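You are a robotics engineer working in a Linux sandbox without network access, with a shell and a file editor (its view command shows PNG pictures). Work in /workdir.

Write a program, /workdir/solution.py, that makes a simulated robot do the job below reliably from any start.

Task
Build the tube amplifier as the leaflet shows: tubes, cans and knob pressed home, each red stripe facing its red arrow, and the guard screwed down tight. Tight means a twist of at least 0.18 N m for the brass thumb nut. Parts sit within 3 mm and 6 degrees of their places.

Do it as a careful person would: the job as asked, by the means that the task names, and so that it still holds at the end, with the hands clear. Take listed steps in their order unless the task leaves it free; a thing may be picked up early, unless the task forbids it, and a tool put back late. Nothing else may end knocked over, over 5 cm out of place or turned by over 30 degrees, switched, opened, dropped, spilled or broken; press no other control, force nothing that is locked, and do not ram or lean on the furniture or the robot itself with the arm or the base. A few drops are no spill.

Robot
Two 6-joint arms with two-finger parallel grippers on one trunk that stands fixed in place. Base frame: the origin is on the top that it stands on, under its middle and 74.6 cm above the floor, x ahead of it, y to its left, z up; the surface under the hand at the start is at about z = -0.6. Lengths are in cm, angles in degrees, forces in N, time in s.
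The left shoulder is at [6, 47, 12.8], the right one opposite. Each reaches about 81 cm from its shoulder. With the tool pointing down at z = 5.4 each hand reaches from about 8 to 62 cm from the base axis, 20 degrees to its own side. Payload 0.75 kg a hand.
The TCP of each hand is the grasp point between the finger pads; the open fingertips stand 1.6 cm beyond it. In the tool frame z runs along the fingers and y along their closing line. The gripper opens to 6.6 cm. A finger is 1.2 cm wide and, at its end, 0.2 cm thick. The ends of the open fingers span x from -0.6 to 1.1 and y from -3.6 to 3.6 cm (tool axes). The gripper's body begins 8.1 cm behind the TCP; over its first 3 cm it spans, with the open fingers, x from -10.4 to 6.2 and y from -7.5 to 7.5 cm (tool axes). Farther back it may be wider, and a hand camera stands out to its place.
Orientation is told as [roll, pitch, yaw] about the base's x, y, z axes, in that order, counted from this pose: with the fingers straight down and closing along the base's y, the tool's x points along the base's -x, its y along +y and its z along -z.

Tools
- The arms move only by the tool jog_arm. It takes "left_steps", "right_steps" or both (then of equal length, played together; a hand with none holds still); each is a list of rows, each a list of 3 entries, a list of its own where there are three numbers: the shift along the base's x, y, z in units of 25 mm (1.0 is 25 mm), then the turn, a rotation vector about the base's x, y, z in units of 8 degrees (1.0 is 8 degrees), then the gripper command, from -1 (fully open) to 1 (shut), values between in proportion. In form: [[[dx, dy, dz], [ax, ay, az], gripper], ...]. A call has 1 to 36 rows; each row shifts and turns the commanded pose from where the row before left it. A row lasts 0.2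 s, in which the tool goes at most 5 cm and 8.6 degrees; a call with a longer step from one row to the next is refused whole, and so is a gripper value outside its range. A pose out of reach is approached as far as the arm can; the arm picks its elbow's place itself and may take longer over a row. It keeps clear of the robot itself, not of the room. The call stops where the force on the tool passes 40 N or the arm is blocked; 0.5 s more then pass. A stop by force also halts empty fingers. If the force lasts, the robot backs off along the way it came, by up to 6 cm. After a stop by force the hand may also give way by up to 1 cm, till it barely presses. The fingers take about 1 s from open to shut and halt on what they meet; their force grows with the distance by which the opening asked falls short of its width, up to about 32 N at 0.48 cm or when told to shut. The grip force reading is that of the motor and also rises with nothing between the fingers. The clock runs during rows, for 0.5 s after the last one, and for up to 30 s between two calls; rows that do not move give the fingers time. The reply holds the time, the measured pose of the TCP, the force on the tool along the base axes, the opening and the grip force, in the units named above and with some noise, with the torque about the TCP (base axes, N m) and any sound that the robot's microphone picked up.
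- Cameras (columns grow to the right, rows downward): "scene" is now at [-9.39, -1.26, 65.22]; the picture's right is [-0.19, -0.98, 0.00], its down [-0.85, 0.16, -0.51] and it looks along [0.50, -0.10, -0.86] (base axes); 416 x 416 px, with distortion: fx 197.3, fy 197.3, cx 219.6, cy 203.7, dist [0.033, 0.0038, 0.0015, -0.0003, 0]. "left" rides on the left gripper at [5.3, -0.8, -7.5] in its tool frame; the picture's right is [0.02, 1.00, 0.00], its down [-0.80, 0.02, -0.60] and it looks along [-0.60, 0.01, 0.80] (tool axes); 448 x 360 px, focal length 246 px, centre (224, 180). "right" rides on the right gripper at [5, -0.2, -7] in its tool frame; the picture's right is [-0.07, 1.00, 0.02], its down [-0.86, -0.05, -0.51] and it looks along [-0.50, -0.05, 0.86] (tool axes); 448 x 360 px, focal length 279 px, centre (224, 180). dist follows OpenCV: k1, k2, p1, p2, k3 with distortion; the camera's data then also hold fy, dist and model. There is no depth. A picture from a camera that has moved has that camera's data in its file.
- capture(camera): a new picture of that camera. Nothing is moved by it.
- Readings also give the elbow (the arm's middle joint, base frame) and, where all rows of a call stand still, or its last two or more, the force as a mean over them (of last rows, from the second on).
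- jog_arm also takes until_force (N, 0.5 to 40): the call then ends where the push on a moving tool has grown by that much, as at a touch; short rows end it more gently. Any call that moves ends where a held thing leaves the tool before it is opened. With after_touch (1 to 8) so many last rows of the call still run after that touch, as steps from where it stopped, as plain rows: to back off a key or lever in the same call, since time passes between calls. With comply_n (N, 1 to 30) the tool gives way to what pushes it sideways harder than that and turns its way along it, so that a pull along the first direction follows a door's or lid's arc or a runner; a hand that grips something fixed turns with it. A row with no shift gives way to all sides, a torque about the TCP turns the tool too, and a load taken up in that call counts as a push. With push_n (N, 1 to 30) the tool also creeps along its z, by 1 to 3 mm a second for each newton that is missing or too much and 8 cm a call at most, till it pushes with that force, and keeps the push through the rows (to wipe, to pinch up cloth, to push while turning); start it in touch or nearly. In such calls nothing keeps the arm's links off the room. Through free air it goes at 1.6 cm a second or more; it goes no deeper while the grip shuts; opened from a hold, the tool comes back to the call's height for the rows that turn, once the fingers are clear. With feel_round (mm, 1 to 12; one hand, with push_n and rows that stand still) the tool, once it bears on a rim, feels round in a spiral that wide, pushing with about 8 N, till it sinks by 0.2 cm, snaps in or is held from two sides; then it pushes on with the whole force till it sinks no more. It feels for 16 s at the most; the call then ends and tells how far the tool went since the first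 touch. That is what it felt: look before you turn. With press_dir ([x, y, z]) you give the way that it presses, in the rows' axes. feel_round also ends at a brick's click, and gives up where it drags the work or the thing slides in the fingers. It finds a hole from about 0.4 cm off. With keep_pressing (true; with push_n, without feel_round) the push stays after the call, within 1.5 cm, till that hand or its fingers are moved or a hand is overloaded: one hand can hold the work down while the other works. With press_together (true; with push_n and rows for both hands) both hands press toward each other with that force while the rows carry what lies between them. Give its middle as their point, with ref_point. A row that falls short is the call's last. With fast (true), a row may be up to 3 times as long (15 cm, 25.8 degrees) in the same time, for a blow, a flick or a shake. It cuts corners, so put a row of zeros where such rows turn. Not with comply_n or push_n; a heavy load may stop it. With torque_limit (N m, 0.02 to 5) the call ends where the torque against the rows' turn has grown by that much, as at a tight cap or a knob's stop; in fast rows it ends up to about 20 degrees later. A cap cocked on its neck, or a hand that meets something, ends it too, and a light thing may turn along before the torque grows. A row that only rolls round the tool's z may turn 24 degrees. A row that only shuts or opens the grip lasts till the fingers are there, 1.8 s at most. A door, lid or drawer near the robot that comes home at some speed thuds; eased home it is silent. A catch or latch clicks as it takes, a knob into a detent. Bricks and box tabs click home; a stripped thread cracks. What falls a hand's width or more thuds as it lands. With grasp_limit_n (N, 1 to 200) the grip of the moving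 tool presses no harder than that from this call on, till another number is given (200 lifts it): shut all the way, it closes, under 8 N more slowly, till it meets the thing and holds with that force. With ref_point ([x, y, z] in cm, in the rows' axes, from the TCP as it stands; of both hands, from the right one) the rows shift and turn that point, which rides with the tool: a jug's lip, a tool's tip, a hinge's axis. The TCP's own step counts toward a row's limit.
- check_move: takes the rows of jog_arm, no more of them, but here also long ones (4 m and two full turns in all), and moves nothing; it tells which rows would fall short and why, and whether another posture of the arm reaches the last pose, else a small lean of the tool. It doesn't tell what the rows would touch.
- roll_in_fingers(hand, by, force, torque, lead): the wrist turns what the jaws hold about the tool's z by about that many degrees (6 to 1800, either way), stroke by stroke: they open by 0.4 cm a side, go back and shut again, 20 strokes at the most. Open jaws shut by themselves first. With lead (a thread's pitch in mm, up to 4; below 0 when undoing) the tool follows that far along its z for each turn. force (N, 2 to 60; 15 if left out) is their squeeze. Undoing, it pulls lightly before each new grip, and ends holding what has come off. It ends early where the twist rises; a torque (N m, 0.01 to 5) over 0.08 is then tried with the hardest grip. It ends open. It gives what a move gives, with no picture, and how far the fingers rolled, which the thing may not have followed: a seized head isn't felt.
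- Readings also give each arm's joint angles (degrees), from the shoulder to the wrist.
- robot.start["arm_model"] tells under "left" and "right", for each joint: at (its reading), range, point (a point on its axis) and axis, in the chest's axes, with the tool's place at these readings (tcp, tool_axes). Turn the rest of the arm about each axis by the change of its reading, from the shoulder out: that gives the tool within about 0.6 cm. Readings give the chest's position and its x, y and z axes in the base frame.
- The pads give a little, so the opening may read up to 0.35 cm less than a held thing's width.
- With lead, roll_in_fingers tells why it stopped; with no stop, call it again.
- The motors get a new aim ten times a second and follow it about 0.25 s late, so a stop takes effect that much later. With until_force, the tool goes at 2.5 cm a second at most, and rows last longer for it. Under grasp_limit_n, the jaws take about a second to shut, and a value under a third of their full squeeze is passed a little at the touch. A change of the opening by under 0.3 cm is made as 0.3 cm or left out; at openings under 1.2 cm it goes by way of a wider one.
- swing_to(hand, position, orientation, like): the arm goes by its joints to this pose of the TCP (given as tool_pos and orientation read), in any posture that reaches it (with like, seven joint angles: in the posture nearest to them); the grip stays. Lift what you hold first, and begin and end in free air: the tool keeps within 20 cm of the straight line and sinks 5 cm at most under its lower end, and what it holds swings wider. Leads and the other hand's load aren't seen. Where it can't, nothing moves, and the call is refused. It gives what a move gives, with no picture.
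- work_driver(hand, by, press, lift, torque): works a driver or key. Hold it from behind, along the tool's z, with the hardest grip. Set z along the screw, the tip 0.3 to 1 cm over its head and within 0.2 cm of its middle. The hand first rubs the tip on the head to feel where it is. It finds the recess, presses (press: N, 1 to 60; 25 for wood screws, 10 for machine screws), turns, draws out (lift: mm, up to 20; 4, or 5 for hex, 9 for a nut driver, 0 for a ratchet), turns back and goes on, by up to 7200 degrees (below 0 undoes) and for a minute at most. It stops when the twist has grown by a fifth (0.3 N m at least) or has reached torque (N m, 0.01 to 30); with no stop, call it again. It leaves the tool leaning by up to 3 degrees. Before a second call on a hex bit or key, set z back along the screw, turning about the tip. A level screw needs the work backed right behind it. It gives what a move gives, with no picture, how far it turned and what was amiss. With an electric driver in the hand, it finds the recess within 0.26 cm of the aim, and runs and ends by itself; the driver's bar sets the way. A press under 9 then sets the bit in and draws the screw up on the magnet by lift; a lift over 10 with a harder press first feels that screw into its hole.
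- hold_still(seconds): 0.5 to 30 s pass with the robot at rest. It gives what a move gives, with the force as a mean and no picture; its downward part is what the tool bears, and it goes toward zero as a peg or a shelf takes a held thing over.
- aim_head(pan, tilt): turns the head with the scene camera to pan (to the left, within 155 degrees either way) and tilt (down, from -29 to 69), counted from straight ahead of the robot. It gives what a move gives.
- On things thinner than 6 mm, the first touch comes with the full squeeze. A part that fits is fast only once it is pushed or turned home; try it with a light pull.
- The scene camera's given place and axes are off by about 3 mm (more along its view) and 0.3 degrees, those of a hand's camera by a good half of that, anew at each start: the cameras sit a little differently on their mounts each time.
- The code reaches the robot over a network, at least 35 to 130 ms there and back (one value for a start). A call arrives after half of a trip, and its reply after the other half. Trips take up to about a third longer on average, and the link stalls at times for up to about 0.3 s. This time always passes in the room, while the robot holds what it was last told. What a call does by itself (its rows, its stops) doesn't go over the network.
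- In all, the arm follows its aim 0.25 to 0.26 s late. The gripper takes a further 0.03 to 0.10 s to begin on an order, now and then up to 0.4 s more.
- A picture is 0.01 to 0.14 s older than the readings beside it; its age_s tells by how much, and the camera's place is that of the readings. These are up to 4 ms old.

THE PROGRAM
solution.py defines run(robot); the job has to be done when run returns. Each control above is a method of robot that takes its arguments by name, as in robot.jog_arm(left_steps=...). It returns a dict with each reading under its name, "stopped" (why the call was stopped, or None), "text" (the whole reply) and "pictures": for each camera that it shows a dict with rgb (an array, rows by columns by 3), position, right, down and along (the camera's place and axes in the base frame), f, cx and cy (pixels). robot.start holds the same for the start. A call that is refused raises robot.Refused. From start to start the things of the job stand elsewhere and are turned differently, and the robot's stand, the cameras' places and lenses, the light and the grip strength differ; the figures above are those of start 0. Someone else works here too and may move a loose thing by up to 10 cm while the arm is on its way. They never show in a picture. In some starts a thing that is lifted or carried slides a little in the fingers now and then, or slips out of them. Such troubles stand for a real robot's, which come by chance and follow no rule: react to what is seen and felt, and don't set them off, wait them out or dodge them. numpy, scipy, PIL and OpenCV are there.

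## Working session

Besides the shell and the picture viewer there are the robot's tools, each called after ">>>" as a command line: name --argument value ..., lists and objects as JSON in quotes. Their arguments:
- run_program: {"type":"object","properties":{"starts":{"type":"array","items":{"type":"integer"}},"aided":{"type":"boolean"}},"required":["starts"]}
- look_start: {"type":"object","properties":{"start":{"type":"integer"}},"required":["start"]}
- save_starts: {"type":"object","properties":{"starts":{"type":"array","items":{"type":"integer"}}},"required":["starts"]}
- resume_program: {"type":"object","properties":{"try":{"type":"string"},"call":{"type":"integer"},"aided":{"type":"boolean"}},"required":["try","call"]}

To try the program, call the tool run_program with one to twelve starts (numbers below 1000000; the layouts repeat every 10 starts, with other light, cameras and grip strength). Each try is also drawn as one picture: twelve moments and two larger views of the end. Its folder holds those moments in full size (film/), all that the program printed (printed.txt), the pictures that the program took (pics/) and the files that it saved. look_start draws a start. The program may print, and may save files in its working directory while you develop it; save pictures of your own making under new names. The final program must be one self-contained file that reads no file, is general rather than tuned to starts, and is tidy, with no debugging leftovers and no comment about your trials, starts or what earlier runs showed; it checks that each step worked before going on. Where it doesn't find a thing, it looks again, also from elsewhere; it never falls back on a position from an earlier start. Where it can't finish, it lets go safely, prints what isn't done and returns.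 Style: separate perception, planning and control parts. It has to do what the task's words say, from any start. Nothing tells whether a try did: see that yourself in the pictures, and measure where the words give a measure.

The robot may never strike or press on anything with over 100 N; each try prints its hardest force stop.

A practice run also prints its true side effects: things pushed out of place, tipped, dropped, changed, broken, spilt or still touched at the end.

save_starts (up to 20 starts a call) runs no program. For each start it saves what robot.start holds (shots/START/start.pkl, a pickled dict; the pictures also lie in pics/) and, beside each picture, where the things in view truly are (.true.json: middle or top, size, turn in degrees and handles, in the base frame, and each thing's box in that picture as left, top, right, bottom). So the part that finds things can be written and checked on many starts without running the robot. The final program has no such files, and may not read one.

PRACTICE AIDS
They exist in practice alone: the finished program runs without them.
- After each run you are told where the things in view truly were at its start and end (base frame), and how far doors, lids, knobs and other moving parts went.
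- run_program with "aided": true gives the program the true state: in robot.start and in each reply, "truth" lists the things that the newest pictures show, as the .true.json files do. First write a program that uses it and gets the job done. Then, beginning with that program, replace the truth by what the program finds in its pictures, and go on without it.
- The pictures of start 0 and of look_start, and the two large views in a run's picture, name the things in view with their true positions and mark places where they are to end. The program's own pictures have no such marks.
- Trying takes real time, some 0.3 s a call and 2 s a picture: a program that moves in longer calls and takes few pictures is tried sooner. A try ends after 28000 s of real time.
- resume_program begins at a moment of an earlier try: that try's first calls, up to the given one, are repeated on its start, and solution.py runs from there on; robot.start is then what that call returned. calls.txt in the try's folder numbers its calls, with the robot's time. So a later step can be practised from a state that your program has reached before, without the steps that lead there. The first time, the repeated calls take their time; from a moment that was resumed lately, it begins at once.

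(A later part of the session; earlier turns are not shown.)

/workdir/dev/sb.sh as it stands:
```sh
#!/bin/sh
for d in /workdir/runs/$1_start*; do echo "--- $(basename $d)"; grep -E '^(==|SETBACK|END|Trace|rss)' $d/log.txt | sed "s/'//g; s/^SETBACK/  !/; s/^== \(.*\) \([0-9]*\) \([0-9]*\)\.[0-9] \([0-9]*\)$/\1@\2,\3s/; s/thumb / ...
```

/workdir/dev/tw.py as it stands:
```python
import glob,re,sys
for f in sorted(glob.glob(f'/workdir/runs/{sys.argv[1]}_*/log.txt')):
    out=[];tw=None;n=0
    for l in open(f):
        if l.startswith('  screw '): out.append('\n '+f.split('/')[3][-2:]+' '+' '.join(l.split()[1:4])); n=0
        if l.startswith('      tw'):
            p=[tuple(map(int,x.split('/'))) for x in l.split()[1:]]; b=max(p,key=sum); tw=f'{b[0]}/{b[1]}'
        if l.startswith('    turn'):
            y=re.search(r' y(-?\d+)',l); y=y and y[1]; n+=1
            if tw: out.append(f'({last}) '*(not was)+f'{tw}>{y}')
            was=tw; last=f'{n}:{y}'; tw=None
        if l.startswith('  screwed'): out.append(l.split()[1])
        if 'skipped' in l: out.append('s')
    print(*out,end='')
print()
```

>>> run_program --starts '[70,71,72,73,74,75,76,77,78,79,81,83]' --aided true

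```text
start 70: the program ran to its end; ended at 2871 s after 1541 calls; force stops 0; side effects: none; picture: runs/030_start70/film.png
truly, at the start (base frame, cm): amplifier chassis middle [41.1, -12.3, 8.8], turned 102.0 degrees; guard pillar middle [47.3, -33.2, 5.5], turned -23.0 degrees; guard pillar middle [49.8, -38.2, 5.5], turned 105.0 degrees; tube guard middle [28.1, -37.3, 2.0], turned 92.0 degrees; large vacuum tube middle [45.4, 13.0, 1.9], turned 160.0 degrees; large vacuum tube middle [41.4, 25.6, 1.9], turned -1.0 degrees; small vacuum tube middle [23.5, 0.7, 1.4], turned -48.0 degrees; small vacuum tube middle [18.9, 14.1, 0.4], turned 175.0 degrees; capacitor can middle [48.6, 7.9, 1.6], turned 26.0 degrees; capacitor can middle [24.8, -8.6, 1.6], turned 79.0 degrees; brass thumb nut middle [23.9, -43.5, 1.2], turned -147.0 degrees; brass thumb nut middle [20.5, -14.8, 0.2], turned -1.0 degrees; volume knob middle [15.7, 18.8, 0.3], turned 43.0 degrees; amplifier project board middle [38.1, -10.8, 0.9], turned -88.0 degrees; amplifier leaflet middle [66.6, 5.3, 12.3], turned -90.0 degrees; duster middle [33.9, -66.9, 0.9], its own corners [[28.1, -65.1, 0.6], [29.0, -73.2, -0.5], [41.8, -60.1, -0.5], [36.3, -53.1, -0.3]], 32% lying open
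truly, at the end (base frame, cm): amplifier chassis middle [39.9, -12.1, 8.8], turned 106.0 degrees; guard pillar middle [37.5, -1.7, 10.5], turned -92.0 degrees; guard pillar middle [43.3, -22.2, 10.5], turned 98.0 degrees; tube guard middle [40.5, -11.9, 15.8], turned 106.0 degrees; large vacuum tube middle [39.6, -9.3, 9.7], turned 107.0 degrees; large vacuum tube middle [41.2, -14.6, 9.7], turned 105.0 degrees; small vacuum tube middle [42.4, -18.8, 8.6], turned -17.0 degrees; small vacuum tube middle [38.4, -5.1, 8.6], turned -175.0 degrees; capacitor can middle [32.7, -5.4, 8.3], turned -59.0 degrees; capacitor can middle [37.3, -21.6, 8.3], turned -43.0 degrees; brass thumb nut middle [37.5, -1.7, 16.9], turned -38.0 degrees; brass thumb nut middle [43.4, -22.2, 16.9], turned 113.0 degrees; purple band t-shirt middle [31.0, 48.5, 3.8], its own corners (two of the hem, then the upper outer ends) [[17.9, 48.1, -0.1], [31.6, 51.0, -0.4], [21.1, 35.9, -0.5], [22.8, 54.6, -0.5]], the middle of its top edge [43.9, 46.0, -0.1], 13% lying open; duster middle [33.9, -66.9, 0.9], its own corners [[28.1, -65.1, 0.6], [29.0, -73.2, -0.5], [41.8, -60.1, -0.5], [36.3, -53.1, -0.3]], 32% lying open

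start 71: the program ran to its end; ended at 3996 s after 2195 calls; force stops 0; side effects: none; picture: runs/030_start71/film.png
truly, at the start (base frame, cm): amplifier chassis middle [37.2, 10.9, 9.0], turned 156.0 degrees; guard pillar middle [41.0, -14.2, 5.7], turned 109.0 degrees; guard pillar middle [45.6, -18.6, 5.7], turned -167.0 degrees; tube guard middle [23.6, -18.2, 2.2], turned 90.0 degrees; large vacuum tube middle [42.3, 25.3, 2.1], turned 79.0 degrees; large vacuum tube middle [40.3, 43.5, 2.1], turned -29.0 degrees; small vacuum tube middle [14.5, 30.4, 0.6], turned 51.0 degrees; small vacuum tube middle [23.8, 23.6, 1.6], turned -83.0 degrees; capacitor can middle [38.5, 36.8, 1.8], turned -142.0 degrees; capacitor can middle [15.6, 25.8, 0.7], turned 139.0 degrees; brass thumb nut middle [14.9, -22.4, 0.3], turned -30.0 degrees; brass thumb nut middle [31.4, -19.8, 1.3], turned -70.0 degrees; volume knob middle [13.3, 10.2, 0.4], turned 10.0 degrees; duster middle [28.4, -47.8, 1.0], its own corners [[22.7, -45.7, 0.7], [23.2, -53.9, -0.4], [36.5, -41.2, -0.4], [31.3, -34.0, -0.2]], 32% lying open; amplifier project board middle [34.6, 8.2, 1.0], turned -90.0 degrees; amplifier leaflet middle [63.8, 24.4, 13.5], turned -91.0 degrees
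truly, at the end (base frame, cm): amplifier chassis middle [37.1, 11.5, 9.0], turned 157.0 degrees; guard pillar middle [27.4, 16.2, 10.7], turned 97.0 degrees; guard pillar middle [47.2, 7.8, 10.7], turned 128.0 degrees; tube guard middle [37.3, 12.0, 16.1], turned 157.0 degrees; large vacuum tube middle [39.9, 10.9, 9.9], turned 156.0 degrees; large vacuum tube middle [34.7, 13.0, 9.9], turned 162.0 degrees; small vacuum tube middle [43.9, 9.2, 8.8], turned 56.0 degrees; small vacuum tube middle [30.7, 14.7, 8.8], turned -46.0 degrees; capacitor can middle [42.9, 3.4, 8.4], turned -131.0 degrees; capacitor can middle [27.3, 10.0, 8.5], turned -153.0 degrees; brass thumb nut middle [27.4, 16.1, 17.2], turned 25.0 degrees; brass thumb nut middle [47.3, 7.8, 17.2], turned -66.0 degrees; duster middle [28.4, -47.8, 1.0], its own corners [[22.7, -45.7, 0.7], [23.2, -53.9, -0.4], [36.5, -41.2, -0.4], [31.3, -34.0, -0.2]], 32% lying open; purple band t-shirt middle [29.4, 67.7, 3.9], its own corners (two of the hem, then the upper outer ends) [[16.4, 67.8, 0.0], [30.2, 70.2, -0.3], [19.2, 55.5, -0.4], [21.5, 74.1, -0.4]], the middle of its top edge [42.3, 64.8, 0.0], 13% lying open

start 72: the program ran to its end; ended at 3475 s after 1858 calls; force stops 0; side effects: none; picture: runs/030_start72/film.png
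truly, at the start (base frame, cm): amplifier chassis middle [40.1, 6.2, 8.4], turned -95.0 degrees; guard pillar middle [42.8, -17.5, 5.3], turned 75.0 degrees; guard pillar middle [41.1, -22.3, 5.3], turned 106.0 degrees; tube guard middle [24.6, -18.4, 2.1], turned 86.0 degrees; large vacuum tube middle [44.3, 28.0, 1.9], turned -92.0 degrees; large vacuum tube middle [47.9, 36.8, 1.9], turned 128.0 degrees; small vacuum tube middle [20.5, 18.2, 0.8], turned -106.0 degrees; small vacuum tube middle [26.8, 18.9, 1.5], turned -173.0 degrees; capacitor can middle [42.2, 23.6, 1.7], turned -29.0 degrees; capacitor can middle [19.6, 26.8, 0.8], turned 109.0 degrees; brass thumb nut middle [15.3, 0.1, 0.3], turned 156.0 degrees; brass thumb nut middle [26.1, 1.9, 1.3], turned 43.0 degrees; volume knob middle [22.0, 6.0, 1.4], turned -142.0 degrees; amplifier project board middle [37.0, 5.2, 1.0], turned -95.0 degrees; amplifier leaflet middle [68.5, 19.3, 12.7], turned -95.0 degrees
truly, at the end (base frame, cm): amplifier chassis middle [39.4, 5.6, 8.4], turned -99.0 degrees; guard pillar middle [40.4, 15.5, 10.0], turned -7.0 degrees; guard pillar middle [37.5, -4.2, 10.0], turned 97.0 degrees; tube guard middle [38.9, 5.6, 15.0], turned 81.0 degrees; large vacuum tube middle [39.3, 8.2, 9.3], turned -99.0 degrees; large vacuum tube middle [38.5, 3.1, 9.3], turned -99.0 degrees; small vacuum tube middle [37.9, -0.9, 8.2], turned 137.0 degrees; small vacuum tube middle [39.9, 12.2, 8.2], turned 176.0 degrees; capacitor can middle [43.0, -2.9, 7.9], turned 78.0 degrees; capacitor can middle [45.3, 12.6, 7.9], turned 24.0 degrees; brass thumb nut middle [37.4, -4.2, 16.0], turned 28.0 degrees; brass thumb nut middle [40.4, 15.5, 16.0], turned 145.0 degrees; volume knob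 middle [33.9, 6.4, 6.3], turned -87.0 degrees; duster middle [26.3, -50.0, 1.1], its own corners [[20.7, -47.5, 0.8], [20.6, -55.7, -0.3], [34.8, -44.2, -0.3], [30.2, -36.6, -0.2]], 32% lying open; purple band t-shirt middle [36.8, 64.9, 4.0], its own corners (two of the hem, then the upper outer ends) [[23.8, 66.1, 0.0], [37.8, 67.3, -0.2], [25.5, 53.6, -0.3], [29.5, 72.0, -0.3]], the middle of its top edge [49.3, 61.0, 0.1], 13% lying open

start 73: the program ran to its end; ended at 3710 s after 2064 calls; force stops 1, the hardest at 40 N; side effects: none; picture: runs/030_start73/film.png
truly, at the start (base frame, cm): amplifier chassis middle [37.6, 17.2, 8.7], turned -92.0 degrees; guard pillar middle [40.2, -2.8, 5.5], turned 65.0 degrees; guard pillar middle [43.8, -11.2, 5.5], turned -150.0 degrees; tube guard middle [22.9, -8.1, 2.0], turned 88.0 degrees; large vacuum tube middle [43.7, 54.0, 1.9], turned -40.0 degrees; large vacuum tube middle [45.5, 43.7, 1.9], turned 22.0 degrees; small vacuum tube middle [21.6, 24.9, 1.4], turned -79.0 degrees; small vacuum tube middle [17.3, 56.2, 0.5], turned 149.0 degrees; capacitor can middle [39.8, 32.8, 1.6], turned -24.0 degrees; capacitor can middle [20.1, 20.5, 1.6], turned -100.0 degrees; brass thumb nut middle [15.6, -8.4, 0.2], turned 134.0 degrees; brass thumb nut middle [14.1, 7.7, 0.2], turned -42.0 degrees; volume knob middle [16.1, 31.7, 0.3], turned -7.0 degrees; duster middle [26.3, -38.4, 0.9], its own corners [[20.6, -36.1, 0.7], [20.9, -44.2, -0.5], [34.7, -32.1, -0.5], [29.7, -24.7, -0.3]], 32% lying open; amplifier project board middle [34.7, 17.3, 0.9], turned -92.0 degrees
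truly, at the end (base frame, cm): amplifier chassis middle [37.7, 17.3, 8.7], turned -92.0 degrees; guard pillar middle [37.5, 27.8, 10.4], turned -51.0 degrees; guard pillar middle [36.7, 6.7, 10.4], turned -162.0 degrees; tube guard middle [37.2, 17.2, 15.7], turned 88.0 degrees; large vacuum tube middle [37.1, 14.6, 9.6], turned -93.0 degrees; large vacuum tube middle [37.3, 20.0, 9.6], turned -88.0 degrees; small vacuum tube middle [37.4, 24.3, 8.5], turned 80.0 degrees; small vacuum tube middle [36.9, 10.3, 8.5], turned -36.0 degrees; capacitor can middle [42.4, 8.8, 8.2], turned -107.0 degrees; brass thumb nut middle [36.8, 6.8, 16.7], turned 75.0 degrees; brass thumb nut middle [37.6, 27.8, 16.7], turned -145.0 degrees; volume knob middle [31.8, 17.5, 6.5], turned 39.0 degrees; duster middle [26.3, -38.4, 0.9], its own corners [[20.6, -36.1, 0.7], [20.9, -44.2, -0.5], [34.7, -32.1, -0.5], [29.7, -24.7, -0.3]], 32% lying open; purple band t-shirt middle [32.0, 77.0, 3.8], its own corners (two of the hem, then the upper outer ends) [[19.0, 77.5, 0.0], [32.9, 79.4, -0.4], [21.2, 65.2, -0.5], [24.4, 83.7, -0.5]], the middle of its top edge [44.7, 73.6, -0.1], 13% lying open; amplifier project board middle [34.8, 17.3, 0.9], turned -92.0 degrees; amplifier leaflet middle [65.5, 37.1, 11.8], turned -93.0 degrees

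start 74: the program ran to its end; ended at 3344 s after 1801 calls; force stops 0; side effects: none; picture: runs/030_start74/film.png
truly, at the start (base frame, cm): amplifier chassis middle [40.2, 12.2, 8.4], turned -85.0 degrees; guard pillar middle [45.1, -14.6, 5.2], turned -15.0 degrees; guard pillar middle [43.5, -21.6, 5.2], turned -178.0 degrees; tube guard middle [26.5, -17.4, 1.8], turned 88.0 degrees; large vacuum tube middle [43.9, 31.0, 1.7], turned 31.0 degrees; large vacuum tube middle [41.0, 47.1, 1.6], turned 131.0 degrees; small vacuum tube middle [17.2, 19.8, 0.3], turned -140.0 degrees; small vacuum tube middle [15.2, 28.8, 0.3], turned -14.0 degrees; capacitor can middle [46.4, 35.9, 1.5], turned -68.0 degrees; capacitor can middle [18.1, 15.4, 0.5], turned -1.0 degrees; brass thumb nut middle [38.2, -28.1, 1.0], turned -40.0 degrees; brass thumb nut middle [32.1, -20.4, 1.0], turned 139.0 degrees; volume knob middle [24.0, 10.1, 1.1], turned 81.0 degrees; duster middle [30.9, -48.2, 0.8], its own corners [[25.2, -46.2, 0.5], [25.8, -54.3, -0.6], [39.0, -41.7, -0.6], [33.7, -34.5, -0.5]], 32% lying open; amplifier project board middle [36.9, 7.7, 0.7], turned -90.0 degrees; amplifier leaflet middle [66.2, 25.9, 13.0], turned -90.0 degrees
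truly, at the end (base frame, cm): amplifier chassis middle [39.7, 12.3, 8.4], turned -86.0 degrees; guard pillar middle [38.6, 22.6, 10.0], turned -63.0 degrees; guard pillar middle [39.8, 2.0, 10.0], turned 164.0 degrees; tube guard middle [39.2, 12.3, 15.2], turned 93.0 degrees; large vacuum tube middle [39.4, 9.6, 9.3], turned -87.0 degrees; large vacuum tube middle [39.0, 15.0, 9.3], turned -88.0 degrees; small vacuum tube middle [39.7, 5.4, 8.2], turned 24.0 degrees; small vacuum tube middle [38.8, 19.2, 8.2], turned -163.0 degrees; capacitor can middle [45.2, 4.6, 7.9], turned -30.0 degrees; capacitor can middle [44.1, 20.8, 7.9], turned 44.0 degrees; brass thumb nut middle [39.9, 2.0, 16.2], turned 77.0 degrees; brass thumb nut middle [38.5, 22.6, 16.2], turned 120.0 degrees; volume knob middle [34.0, 12.0, 6.2], turned -38.0 degrees; duster middle [30.9, -48.2, 0.8], its own corners [[25.2, -46.2, 0.5], [25.8, -54.3, -0.6], [39.0, -41.7, -0.6], [33.7, -34.5, -0.5]], 32% lying open; purple band t-shirt middle [31.6, 67.2, 3.7], its own corners (two of the hem, then the upper outer ends) [[18.5, 67.3, -0.3], [32.4, 69.7, -0.5], [21.4, 55.0, -0.6], [23.7, 73.6, -0.6]], the middle of its top edge [44.4, 64.4, -0.2], 13% lying open

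start 75: the program ran to its end; ended at 3030 s after 1652 calls; force stops 0; side effects: none; picture: runs/030_start75/film.png
truly, at the start (base frame, cm): amplifier chassis middle [40.9, -8.7, 8.7], turned -86.0 degrees; guard pillar middle [46.6, -27.9, 5.4], turned -93.0 degrees; guard pillar middle [45.2, -37.8, 5.4], turned -92.0 degrees; tube guard middle [26.3, -33.8, 1.9], turned 90.0 degrees; large vacuum tube middle [43.8, 29.1, 1.8], turned -81.0 degrees; large vacuum tube middle [48.2, 13.3, 1.8], turned 85.0 degrees; small vacuum tube middle [19.0, 6.4, 0.8], turned -86.0 degrees; small vacuum tube middle [17.0, -9.4, 0.3], turned -76.0 degrees; capacitor can middle [42.9, 21.8, 1.5], turned 48.0 degrees; capacitor can middle [24.9, -9.3, 1.5], turned -101.0 degrees; brass thumb nut middle [17.9, -15.0, 0.1], turned -152.0 degrees; brass thumb nut middle [35.1, -40.6, 1.1], turned 2.0 degrees; volume knob middle [18.3, 3.2, 0.2], turned -13.0 degrees; amplifier project board middle [37.5, -7.7, 0.8], turned -90.0 degrees; amplifier leaflet middle [66.5, 11.6, 13.3], turned -89.0 degrees
truly, at the end (base frame, cm): amplifier chassis middle [40.4, -8.6, 8.7], turned -86.0 degrees; guard pillar middle [40.6, -19.3, 10.4], turned -90.0 degrees; guard pillar middle [39.3, 2.0, 10.4], turned 169.0 degrees; tube guard middle [39.9, -8.7, 15.8], turned 94.0 degrees; large vacuum tube middle [39.8, -5.9, 9.7], turned -86.0 degrees; large vacuum tube middle [40.1, -11.4, 9.7], turned -85.0 degrees; small vacuum tube middle [40.4, -15.8, 8.5], turned 37.0 degrees; small vacuum tube middle [39.5, -1.5, 8.5], turned 5.0 degrees; capacitor can middle [45.0, 0.1, 8.2], turned 164.0 degrees; brass thumb nut middle [39.2, 2.0, 16.8], turned 49.0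 degrees; brass thumb nut middle [40.6, -19.4, 16.8], turned -176.0 degrees; volume knob middle [34.5, -9.0, 6.4], turned -40.0 degrees; purple band t-shirt middle [32.6, 51.8, 3.6], its own corners (two of the hem, then the upper outer ends) [[19.5, 51.9, -0.3], [33.4, 54.2, -0.6], [22.3, 39.6, -0.6], [24.7, 58.3, -0.6]], the middle of its top edge [45.4, 48.9, -0.2], 13% lying open; duster middle [31.1, -63.7, 0.8], its own corners [[25.4, -61.6, 0.5], [25.9, -69.7, -0.7], [39.2, -57.1, -0.7], [34.0, -49.9, -0.5]], 32% lying open

start 76: the program ran to its end; ended at 3130 s after 1647 calls; force stops 0; side effects: none; picture: runs/030_start76/film.png
truly, at the start (base frame, cm): amplifier chassis middle [44.0, 18.8, 9.0], turned -77.0 degrees; guard pillar middle [45.8, -5.1, 5.8], turned -138.0 degrees; guard pillar middle [43.5, -11.1, 5.8], turned 70.0 degrees; tube guard middle [23.8, -7.9, 2.4], turned -94.0 degrees; large vacuum tube middle [45.7, 42.5, 2.3], turned 171.0 degrees; large vacuum tube middle [51.6, 38.1, 2.3], turned -28.0 degrees; small vacuum tube middle [23.4, 37.7, 0.8], turned -167.0 degrees; small vacuum tube middle [18.1, 56.7, 0.8], turned -14.0 degrees; capacitor can middle [49.2, 50.1, 2.0], turned 66.0 degrees; capacitor can middle [23.2, 59.2, 1.0], turned 112.0 degrees; brass thumb nut middle [19.3, -8.6, 1.6], turned -132.0 degrees; brass thumb nut middle [24.0, 14.4, 1.6], turned -154.0 degrees; volume knob middle [19.7, 36.8, 0.7], turned -107.0 degrees; duster middle [25.6, -39.5, 1.3], its own corners [[20.1, -36.7, 1.1], [19.7, -44.9, -0.1], [34.4, -34.0, -0.1], [30.1, -26.2, 0.1]], 32% lying open; amplifier project board middle [38.5, 15.2, 1.3], turned -99.0 degrees; purple band t-shirt middle [41.0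, 75.0, 4.2], its own corners (two of the hem, then the upper outer ends) [[28.0, 76.7, 0.3], [42.0, 77.3, 0.0], [29.2, 64.1, -0.1], [33.9, 82.3, -0.1]], the middle of its top edge [53.3, 70.5, 0.3], 13% lying open
truly, at the end (base frame, cm): amplifier chassis middle [43.6, 18.5, 9.0], turned -80.0 degrees; guard pillar middle [41.2, 28.6, 10.6], turned 156.0 degrees; guard pillar middle [45.0, 8.2, 10.6], turned 32.0 degrees; tube guard middle [43.2, 18.3, 15.8], turned -80.0 degrees; large vacuum tube middle [43.6, 15.7, 9.9], turned -79.0 degrees; large vacuum tube middle [42.6, 21.0, 9.9], turned -80.0 degrees; small vacuum tube middle [44.4, 11.6, 8.7], turned -7.0 degrees; small vacuum tube middle [41.9, 25.2, 8.7], turned -25.0 degrees; capacitor can middle [47.0, 27.4, 8.4], turned 28.0 degrees; capacitor can middle [50.0, 11.3, 8.4], turned 8.0 degrees; brass thumb nut middle [45.0, 8.2, 16.8], turned 131.0 degrees; brass thumb nut middle [41.3, 28.6, 16.8], turned 33.0 degrees; volume knob middle [37.9, 17.4, 6.8], turned 114.0 degrees; duster middle [25.6, -39.5, 1.3], its own corners [[20.1, -36.7, 1.1], [19.7, -44.9, -0.1], [34.4, -34.0, -0.1], [30.1, -26.2, 0.1]], 32% lying open; purple band t-shirt middle [41.0, 75.0, 4.2], its own corners (two of the hem, then the upper outer ends) [[28.0, 76.7, 0.3], [42.0, 77.3, 0.0], [29.2, 64.1, -0.1], [33.9, 82.3, -0.1]], the middle of its top edge [53.3, 70.5, 0.3], 13% lying open; amplifier project board middle [38.5, 15.2, 1.3], turned -99.0 degrees

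start 77: the program ran to its end; ended at 2901 s after 1557 calls; force stops 0; side effects: none; picture: runs/030_start77/film.png
truly, at the start (base frame, cm): amplifier chassis middle [39.6, 7.5, 8.4], turned -88.0 degrees; guard pillar middle [46.5, -17.7, 5.3], turned -43.0 degrees; guard pillar middle [44.4, -21.4, 5.3], turned 165.0 degrees; tube guard middle [27.7, -18.6, 2.0], turned 91.0 degrees; large vacuum tube middle [44.7, 42.8, 1.8], turned -6.0 degrees; large vacuum tube middle [36.8, 31.6, 5.0], turned 45.0 degrees; small vacuum tube middle [12.0, 24.5, 0.5], turned 2.0 degrees; small vacuum tube middle [21.3, 5.5, 1.0], turned -142.0 degrees; capacitor can middle [44.2, 32.2, 1.6], turned -136.0 degrees; capacitor can middle [18.9, 9.8, 0.7], turned -129.0 degrees; brass thumb nut middle [18.4, -23.3, 0.3], turned 5.0 degrees; brass thumb nut middle [20.6, -5.0, 0.3], turned -40.0 degrees; volume knob middle [22.5, 41.9, 0.9], turned -41.0 degrees; amplifier project board middle [38.3, 5.6, 0.9], turned -91.0 degrees; purple band t-shirt middle [33.9, 65.1, 3.9], its own corners (two of the hem, then the upper outer ends) [[20.8, 65.3, 0.0], [34.7, 67.6, -0.3], [23.4, 53.0, -0.4], [26.0, 71.7, -0.4]], the middle of its top edge [46.6, 62.1, 0.0], 13% lying open; amplifier leaflet middle [68.2, 25.0, 12.7], turned -91.0 degrees
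truly, at the end (base frame, cm): amplifier chassis middle [39.1, 7.1, 8.4], turned -91.0 degrees; guard pillar middle [38.4, -2.9, 9.9], turned -41.0 degrees; guard pillar middle [38.9, 17.1, 9.9], turned -143.0 degrees; tube guard middle [38.6, 7.0, 15.0], turned 89.0 degrees; large vacuum tube middle [38.6, 4.5, 9.3], turned -92.0 degrees; large vacuum tube middle [38.7, 9.7, 9.3], turned -92.0 degrees; small vacuum tube middle [38.5, 0.4, 8.1], turned -103.0 degrees; small vacuum tube middle [38.8, 13.8, 8.1], turned -171.0 degrees; capacitor can middle [43.7, -0.9, 7.9], turned 32.0 degrees; capacitor can middle [44.1, 14.9, 7.9], turned 100.0 degrees; brass thumb nut middle [38.4, -3.0, 16.0], turned 38.0 degrees; brass thumb nut middle [38.8, 17.1, 16.0], turned 25.0 degrees; volume knob middle [33.5, 7.2, 6.2], turned 97.0 degrees; duster middle [31.6, -50.3, 1.0], its own corners [[25.8, -48.2, 0.7], [26.3, -56.4, -0.4], [39.7, -43.8, -0.4], [34.5, -36.6, -0.2]], 32% lying open; purple band t-shirt middle [33.9, 65.1, 3.9], its own corners (two of the hem, then the upper outer ends) [[20.8, 65.3, 0.0], [34.7, 67.6, -0.3], [23.4, 53.0, -0.4], [26.0, 71.7, -0.4]], the middle of its top edge [46.6, 62.1, 0.0], 13% lying open

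start 78: the program ran to its end; ended at 3820 s after 2123 calls; force stops 1, the hardest at 40 N; side effects: none; picture: runs/030_start78/film.png
truly, at the start (base frame, cm): amplifier chassis middle [42.5, 6.3, 8.8], turned 104.0 degrees; guard pillar middle [48.2, -17.3, 5.6], turned -92.0 degrees; guard pillar middle [46.4, -23.6, 5.6], turned 92.0 degrees; tube guard middle [28.2, -23.7, 2.2], turned 93.0 degrees; large vacuum tube middle [40.4, 28.4, 2.1], turned 159.0 degrees; large vacuum tube middle [42.6, 36.8, 2.1], turned 171.0 degrees; small vacuum tube middle [23.8, 16.1, 1.6], turned -112.0 degrees; small vacuum tube middle [19.1, 20.6, 1.1], turned -32.0 degrees; capacitor can middle [34.8, 22.7, 3.8], turned -25.0 degrees; capacitor can middle [17.3, 34.5, 0.8], turned -110.0 degrees; brass thumb nut middle [39.9, -18.0, 1.3], turned 167.0 degrees; brass thumb nut middle [33.2, -33.5, 1.3], turned 33.0 degrees; volume knob middle [15.4, 25.6, 0.5], turned -108.0 degrees; amplifier project board middle [37.7, 2.5, 1.1], turned -87.0 degrees; purple band t-shirt middle [29.7, 61.7, 4.0], its own corners (two of the hem, then the upper outer ends) [[16.6, 61.1, 0.0], [30.3, 64.2, -0.2], [20.0, 48.9, -0.3], [21.4, 67.7, -0.3]], the middle of its top edge [42.6, 59.4, 0.1], 13% lying open
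truly, at the end (base frame, cm): amplifier chassis middle [41.9, 5.7, 8.8], turned 99.0 degrees; guard pillar middle [40.7, 16.1, 10.4], turned 105.0 degrees; guard pillar middle [44.1, -4.5, 10.4], turned 68.0 degrees; tube guard middle [42.5, 5.8, 15.7], turned 99.0 degrees; large vacuum tube middle [42.0, 8.4, 9.7], turned 99.0 degrees; large vacuum tube middle [42.8, 3.1, 9.7], turned 101.0 degrees; small vacuum tube middle [43.5, -1.1, 8.6], turned 140.0 degrees; small vacuum tube middle [41.3, 12.6, 8.6], turned 155.0 degrees; capacitor can middle [38.3, -3.2, 8.4], turned -16.0 degrees; capacitor can middle [35.6, 13.0, 8.3], turned -77.0 degrees; brass thumb nut middle [40.7, 16.1, 16.7], turned -31.0 degrees; brass thumb nut middle [44.1, -4.5, 16.7], turned -20.0 degrees; volume knob middle [47.7, 6.6, 6.6], turned -40.0 degrees; purple band t-shirt middle [29.7, 61.7, 4.0], its own corners (two of the hem, then the upper outer ends) [[16.6, 61.1, 0.0], [30.3, 64.2, -0.2], [20.0, 48.9, -0.3], [21.4, 67.7, -0.3]], the middle of its top edge [42.6, 59.4, 0.1], 13% lying open; duster middle [34.3, -53.7, 1.1], its own corners [[28.4, -51.9, 0.8], [29.4, -60.1, -0.3], [42.0, -46.8, -0.3], [36.4, -39.8, -0.2]], 32% lying open

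start 79: the program ran to its end; ended at 3052 s after 1560 calls; force stops 0; side effects: none; picture: runs/030_start79/film.png
truly, at the start (base frame, cm): amplifier chassis middle [39.0, -3.4, 8.7], turned -91.0 degrees; guard pillar middle [44.2, -22.4, 5.6], turned 106.0 degrees; guard pillar middle [39.4, -28.9, 5.6], turned 22.0 degrees; tube guard middle [23.5, -26.3, 2.4], turned 62.0 degrees; large vacuum tube middle [36.9, 11.3, 2.2], turned -99.0 degrees; large vacuum tube middle [39.5, 25.4, 2.2], turned 173.0 degrees; small vacuum tube middle [22.9, 7.2, 1.8], turned -15.0 degrees; small vacuum tube middle [17.0, 6.5, 0.9], turned -78.0 degrees; capacitor can middle [43.3, 16.7, 2.0], turned 149.0 degrees; capacitor can middle [18.5, 24.7, 1.1], turned -165.0 degrees; brass thumb nut middle [27.4, -32.4, 1.6], turned 9.0 degrees; brass thumb nut middle [12.8, -29.9, 0.6], turned 105.0 degrees; volume knob middle [16.5, 15.3, 0.7], turned -159.0 degrees; amplifier project board middle [35.1, -2.0, 1.3], turned -93.0 degrees; amplifier leaflet middle [63.9, 13.3, 12.6], turned -95.0 degrees
truly, at the end (base frame, cm): amplifier chassis middle [38.6, -3.1, 8.7], turned -90.0 degrees; guard pillar middle [38.1, -13.1, 10.3], turned 119.0 degrees; guard pillar middle [38.1, 6.9, 10.3], turned -87.0 degrees; tube guard middle [38.1, -3.1, 15.3], turned 90.0 degrees; large vacuum tube middle [38.1, -5.7, 9.6], turned -90.0 degrees; large vacuum tube middle [38.1, -0.5, 9.6], turned -89.0 degrees; small vacuum tube middle [38.1, -9.8, 8.5], turned -13.0 degrees; small vacuum tube middle [38.1, 3.6, 8.5], turned 5.0 degrees; capacitor can middle [43.4, 4.8, 8.2], turned 170.0 degrees; brass thumb nut middle [38.1, 6.9, 16.3], turned -5.0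 degrees; brass thumb nut middle [38.1, -13.1, 16.3], turned -78.0 degrees; volume knob middle [33.0, -3.1, 6.6], turned 33.0 degrees; purple band t-shirt middle [31.8, 56.8, 4.2], its own corners (two of the hem, then the upper outer ends) [[18.8, 57.4, 0.3], [32.7, 59.2, 0.1], [21.0, 45.0, 0.0], [24.2, 63.6, 0.0]], the middle of its top edge [44.5, 53.3, 0.4], 13% lying open; duster middle [25.5, -58.5, 1.4], its own corners [[19.8, -56.2, 1.1], [20.0, -64.4, -0.1], [33.8, -52.3, -0.1], [28.9, -44.9, 0.1]], 32% lying open

start 81: the program ran to its end; ended at 3557 s after 1893 calls; force stops 0; side effects: none; picture: runs/030_start81/film.png
truly, at the start (base frame, cm): amplifier chassis middle [37.2, 10.9, 9.0], turned 156.0 degrees; guard pillar middle [41.0, -14.2, 5.7], turned 109.0 degrees; guard pillar middle [45.6, -18.6, 5.7], turned -167.0 degrees; tube guard middle [23.6, -18.2, 2.2], turned 90.0 degrees; large vacuum tube middle [42.3, 25.3, 2.1], turned 79.0 degrees; large vacuum tube middle [40.3, 43.5, 2.1], turned -29.0 degrees; small vacuum tube middle [14.5, 30.4, 0.6], turned 51.0 degrees; small vacuum tube middle [23.8, 23.6, 1.6], turned -83.0 degrees; capacitor can middle [38.5, 36.8, 1.8], turned -142.0 degrees; capacitor can middle [15.6, 25.8, 0.7], turned 139.0 degrees; brass thumb nut middle [14.9, -22.4, 0.3], turned -30.0 degrees; brass thumb nut middle [31.4, -19.8, 1.3], turned -70.0 degrees; volume knob middle [13.3, 10.2, 0.4], turned 10.0 degrees; duster middle [28.4, -47.8, 1.0], its own corners [[22.7, -45.7, 0.7], [23.2, -53.9, -0.4], [36.5, -41.2, -0.4], [31.3, -34.0, -0.2]], 32% lying open; purple band t-shirt middle [29.4, 67.7, 3.9], its own corners (two of the hem, then the upper outer ends) [[16.4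, 67.8, 0.0], [30.2, 70.2, -0.3], [19.2, 55.5, -0.4], [21.5, 74.1, -0.4]], the middle of its top edge [42.3, 64.8, 0.0], 13% lying open; amplifier project board middle [34.6, 8.2, 1.0], turned -90.0 degrees
truly, at the end (base frame, cm): amplifier chassis middle [37.3, 11.1, 9.0], turned 156.0 degrees; guard pillar middle [27.7, 16.0, 10.7], turned 94.0 degrees; guard pillar middle [47.3, 7.2, 10.7], turned 166.0 degrees; tube guard middle [37.5, 11.6, 16.1], turned 155.0 degrees; large vacuum tube middle [34.9, 12.7, 9.9], turned 155.0 degrees; large vacuum tube middle [40.0, 10.4, 9.9], turned 157.0 degrees; small vacuum tube middle [44.0, 8.6, 8.8], turned 52.0 degrees; small vacuum tube middle [30.9, 14.5, 8.8], turned -78.0 degrees; capacitor can middle [42.9, 2.9, 8.4], turned -132.0 degrees; capacitor can middle [27.4, 9.9, 8.5], turned -155.0 degrees; brass thumb nut middle [27.6, 16.0, 17.2], turned -36.0 degrees; brass thumb nut middle [47.3, 7.1, 17.2], turned -155.0 degrees; volume knob middle [39.7, 16.6, 6.7], turned -30.0 degrees; duster middle [28.4, -47.8, 1.0], its own corners [[22.7, -45.7, 0.7], [23.2, -53.9, -0.4], [36.5, -41.2, -0.4], [31.3, -34.0, -0.2]], 32% lying open; purple band t-shirt middle [29.4, 67.7, 3.9], its own corners (two of the hem, then the upper outer ends) [[16.4, 67.8, 0.0], [30.2, 70.2, -0.3], [19.2, 55.5, -0.4], [21.5, 74.1, -0.4]], the middle of its top edge [42.3, 64.8, 0.0], 13% lying open

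start 83: the program ran to its end; ended at 1319 s after 1620 calls; force stops 0; side effects: none; picture: runs/030_start83/film.png
truly, at the start (base frame, cm): amplifier chassis middle [37.6, 17.2, 8.7], turned -92.0 degrees; guard pillar middle [40.2, -2.8, 5.5], turned 65.0 degrees; guard pillar middle [43.8, -11.2, 5.5], turned -150.0 degrees; tube guard middle [22.9, -8.1, 2.0], turned 88.0 degrees; large vacuum tube middle [43.7, 54.0, 1.9], turned -40.0 degrees; large vacuum tube middle [45.5, 43.7, 1.9], turned 22.0 degrees; small vacuum tube middle [21.6, 24.9, 1.4], turned -79.0 degrees; small vacuum tube middle [17.3, 56.2, 0.5], turned 149.0 degrees; capacitor can middle [39.8, 32.8, 1.6], turned -24.0 degrees; capacitor can middle [20.1, 20.5, 1.6], turned -100.0 degrees; brass thumb nut middle [15.6, -8.4, 0.2], turned 134.0 degrees; brass thumb nut middle [14.1, 7.7, 0.2], turned -42.0 degrees; volume knob middle [16.1, 31.7, 0.3], turned -7.0 degrees; duster middle [26.3, -38.4, 0.9], its own corners [[20.6, -36.1, 0.7], [20.9, -44.2, -0.5], [34.7, -32.1, -0.5], [29.7, -24.7, -0.3]], 32% lying open; amplifier project board middle [34.7, 17.3, 0.9], turned -92.0 degrees; amplifier leaflet middle [65.5, 37.1, 11.8], turned -93.0 degrees
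truly, at the end (base frame, cm): amplifier chassis middle [37.6, 17.2, 8.7], turned -92.0 degrees; guard pillar middle [40.2, -2.8, 5.5], turned 65.0 degrees; guard pillar middle [43.7, -11.2, 5.5], turned -150.0 degrees; tube guard middle [22.9, -8.1, 2.0], turned 88.0 degrees; large vacuum tube middle [37.0, 14.5, 9.6], turned -93.0 degrees; large vacuum tube middle [37.2, 19.9, 9.6], turned -94.0 degrees; small vacuum tube middle [37.4, 24.2, 8.5], turned -20.0 degrees; small vacuum tube middle [17.0, 55.7, 0.5], turned -121.0 degrees; capacitor can middle [42.3, 8.7, 8.2], turned 57.0 degrees; capacitor can middle [43.0, 25.3, 8.2], turned 99.0 degrees; brass thumb nut middle [15.6, -8.4, 0.2], turned 134.0 degrees; brass thumb nut middle [14.1, 7.7, 0.2], turned -42.0 degrees; volume knob middle [16.1, 31.7, 0.3], turned -7.0 degrees; duster middle [26.3, -38.4, 0.9], its own corners [[20.6, -36.1, 0.7], [20.9, -44.2, -0.5], [34.7, -32.1, -0.5], [29.7, -24.7, -0.3]], 32% lying open; purple band t-shirt middle [32.0, 77.0, 3.8], its own corners (two of the hem, then the upper outer ends) [[19.0, 77.5, 0.0], [32.9, 79.4, -0.4], [21.2, 65.2, -0.5], [24.4, 83.7, -0.5]], the middle of its top edge [44.7, 73.6, -0.1], 13% lying open; amplifier project board middle [34.7, 17.3, 0.9], turned -92.0 degrees
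```

```bash
cd /workdir && sh dev/sb.sh 030 | cut -c1-230; echo; python3 dev/tw.py 030 | cut -c1-200; for d in runs/030_*; do echo $d $(tail -1 $d/printed.txt | cut -c1-150); done
```

```text
--- 030_start70
can C1@102,177s | can C2@184,356s | large V2@308,571s | large V3@391,717s | small V1@496,903s | small V4@570,1041s | knob@648,1173s | pillar V1@762,1380s | pillar V4@824,1487s | guard@888,1603s | nut V1@951,1697s | nut V4@1164,215
--- 030_start71
can C1@101,170s | can C2@267,503s | large V2@416,765s | large V3@585,1070s | small V1@692,1268s | small V4@798,1473s | knob@893,1658s | pillar V1@952,1755s | pillar V4@1197,2149s | guard@1313,2329s | nut V1@1377,2439s | nut V4@196
  ! 1982 215 the nut has slipped from the right hand [bring, set_down, reach, travel, follow, send, read]
END 2195 3995.9 [] | rss 373 cpu 239 | 
--- 030_start72
can C1@100,180s | can C2@197,387s | 
  ! 424 39 the can C2 stands on the rim of its seat [insert, push_in]
large V2@534,922s | large V3@644,1140s | small V1@809,1476s | small V4@888,1631s | knob@964,1760s | pillar V1@1075,1928s | pillar V4@1191,2127s | guard@1256,2235s | nut V1@1332,2358s | nut V4@1580,2881s | END 1858 3474.7 [] | rss 
--- 030_start73
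can C1@100,171s | 
  ! 119 3 the can has slipped from the left hand [bring, pass_on, reach, travel, follow, send, read]
can C2@289,535s | large V2@452,830s | large V3@758,1348s | small V1@872,1556s | small V4@982,1753s | knob@1087,1903s | pillar V1@1159,2015s | pillar V4@1285,2216s | guard@1360,2357s | nut V1@1427,2462s | nut V4@1682,2984s | END 20
--- 030_start74
can C1@99,170s | can C2@252,478s | large V2@341,634s | large V3@407,752s | small V1@510,950s | small V4@611,1140s | knob@710,1314s | pillar V1@782,1426s | pillar V4@872,1601s | guard@947,1733s | nut V1@1012,1837s | nut V4@1306,244
--- 030_start75
can C1@101,179s | can C2@193,379s | large V2@305,584s | large V3@413,781s | small V1@521,974s | small V4@612,1137s | knob@693,1285s | pillar V1@783,1428s | pillar V4@903,1614s | guard@1020,1798s | nut V1@1092,1907s | nut V4@1441,2
--- 030_start76
can C1@98,172s | can C2@230,444s | large V2@329,633s | 
  ! 455 59 the stripe of the large in the left hand was not seen [bring, examine, find_stripe]
  ! 538 77 the stripe of the large in the left hand was not seen [bring, examine, find_stripe]
large V3@628,1221s | small V1@732,1406s | small V4@827,1582s | knob@924,1754s | pillar V1@973,1830s | pillar V4@1064,1984s | guard@1149,2125s | nut V1@1218,2235s | nut V4@1425,2658s | END 1647 3129.7 [] | rss 356 cpu 211 | 
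--- 030_start77
can C1@101,184s | can C2@238,447s | large V2@321,583s | large V3@434,787s | small V1@532,982s | small V4@609,1130s | knob@687,1260s | pillar V1@777,1398s | pillar V4@864,1565s | guard@936,1686s | nut V1@1016,1811s | nut V4@1220,22
  ! 1302 143 the fingers did not shut on the nut V4 [secure, screw_down, screw_down, run_down, grip]
END 1557 2901.1 [] | rss 613 cpu 262 | 
--- 030_start78
can C1@101,169s | can C2@202,360s | large V2@305,545s | large V3@402,718s | small V1@529,969s | small V4@651,1185s | 
  ! 807 87 the small V4 was not felt in its seat [secure, press_home, press_top]
knob@916,1673s | pillar V1@977,1768s | pillar V4@1048,1900s | guard@1168,2120s | nut V1@1252,2266s | nut V4@1837,3261s | END 2123 3819.6 [] | rss 461 cpu 270 | 
--- 030_start79
can C1@95,171s | can C2@185,369s | large V2@274,517s | large V3@466,902s | small V1@564,1105s | small V4@647,1260s | knob@721,1387s | pillar V1@781,1483s | pillar V4@881,1657s | guard@946,1770s | nut V1@1005,1857s | nut V4@1303,25
--- 030_start81
can C1@97,166s | can C2@210,415s | large V2@358,685s | large V3@437,827s | small V1@566,1091s | small V4@660,1275s | knob@759,1462s | pillar V1@817,1556s | pillar V4@914,1718s | guard@1016,1881s | nut V1@1080,1991s | 
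  ! 1102 133 the fingers did not shut on the nut [bring, pick_up, grasp]
nut V4@1661,3058s | END 1893 3556.6 [] | rss 369 cpu 244 | 
--- 030_start83
can C1@95,170s | can C2@239,451s | large V2@325,603s | large V3@457,832s | small V1@570,1030s | small V4@664,1189s | 
  ! 823 75 no hand can get at the small [bring, pick_up]
  ! 982 77 no hand can get at the small [bring, pick_up]
  ! 1141 79 no hand can get at the small [bring, pick_up]
  ! 1300 81 no hand can get at the small [bring, pick_up]
  ! 1459 83 no hand can get at the small [bring, pick_up]
  ! 1618 85 no hand can get at the small [bring, pick_up]
END 1620 1318.6 [small V4, knob, pillar V1, pillar by V4, guard, nut by V1, thumb nut by V4] | rss 347 cpu 150 | 


 70 right 270.0 0 (9:12) 24/37>8 29/34>7 True 
 70 right 105.0 6 (22:-138) 21/33>-143 24/37>-144 True
 71 left 55.0 10 s s (35:141) 24/32>138 25/35>137 True 
 71 left 270.0 0 (8:-131) 26/34>-131 27/34>-132 True
 72 left 270.0 0 (10:-114) 25/36>-116 28/34>-117 True 
 72 right 270.0 2 (10:135) 27/34>127 19/29>127 True
 73 left 270.0 0 (9:-48) 25/35>-51 23/35>-53 True 
 73 left 270.0 0 (9:177) 25/38>168 27/32>167 True
 74 left 270.0 0 (9:-149) 25/36>-154 22/29>-154 True 
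 74 left 80.0 7 s s (29:170) 17/23>168 25/31>164 22/33>163 True
 75 left 105.0 6 (19:139) 18/28>138 23/31>135 True 
 75 right 270.0 0 (8:-86) 33/34>-90 25/37>-90 True
 76 left 270.0 0 (8:118) 22/39>114 29/33>113 True 
 76 left 270.0 5 s (8:-143) 30/32>-148 25/37>-149 True
 77 left 270.0 0 (8:119) 33/36>117 28/35>116 True 
 77 right 270.0 3 
 77 right 270.0 3 (8:134) 25/36>130 23/37>129 True
 78 right 50.0 12 s s (37:-109) 27/39>-119 29/31>-119 True 
 78 left 270.0 0 (7:-127) 22/36>-129 23/39>-130 True
 79 left 270.0 0 (10:91) 26/30>86 25/35>84 True 
 79 right 270.0 0 (10:19) 26/37>13 25/37>12 True
 81 left 55.0 10 (34:69) 17/25>57 21/30>52 23/34>49 True 
 81 left 270.0 0 (8:169) 24/35>168 29/33>168 True
runs/030_start70
runs/030_start71
runs/030_start72
runs/030_start73
runs/030_start74
runs/030_start75
runs/030_start76
runs/030_start77
runs/030_start78
runs/030_start79
runs/030_start81
runs/030_start83
```

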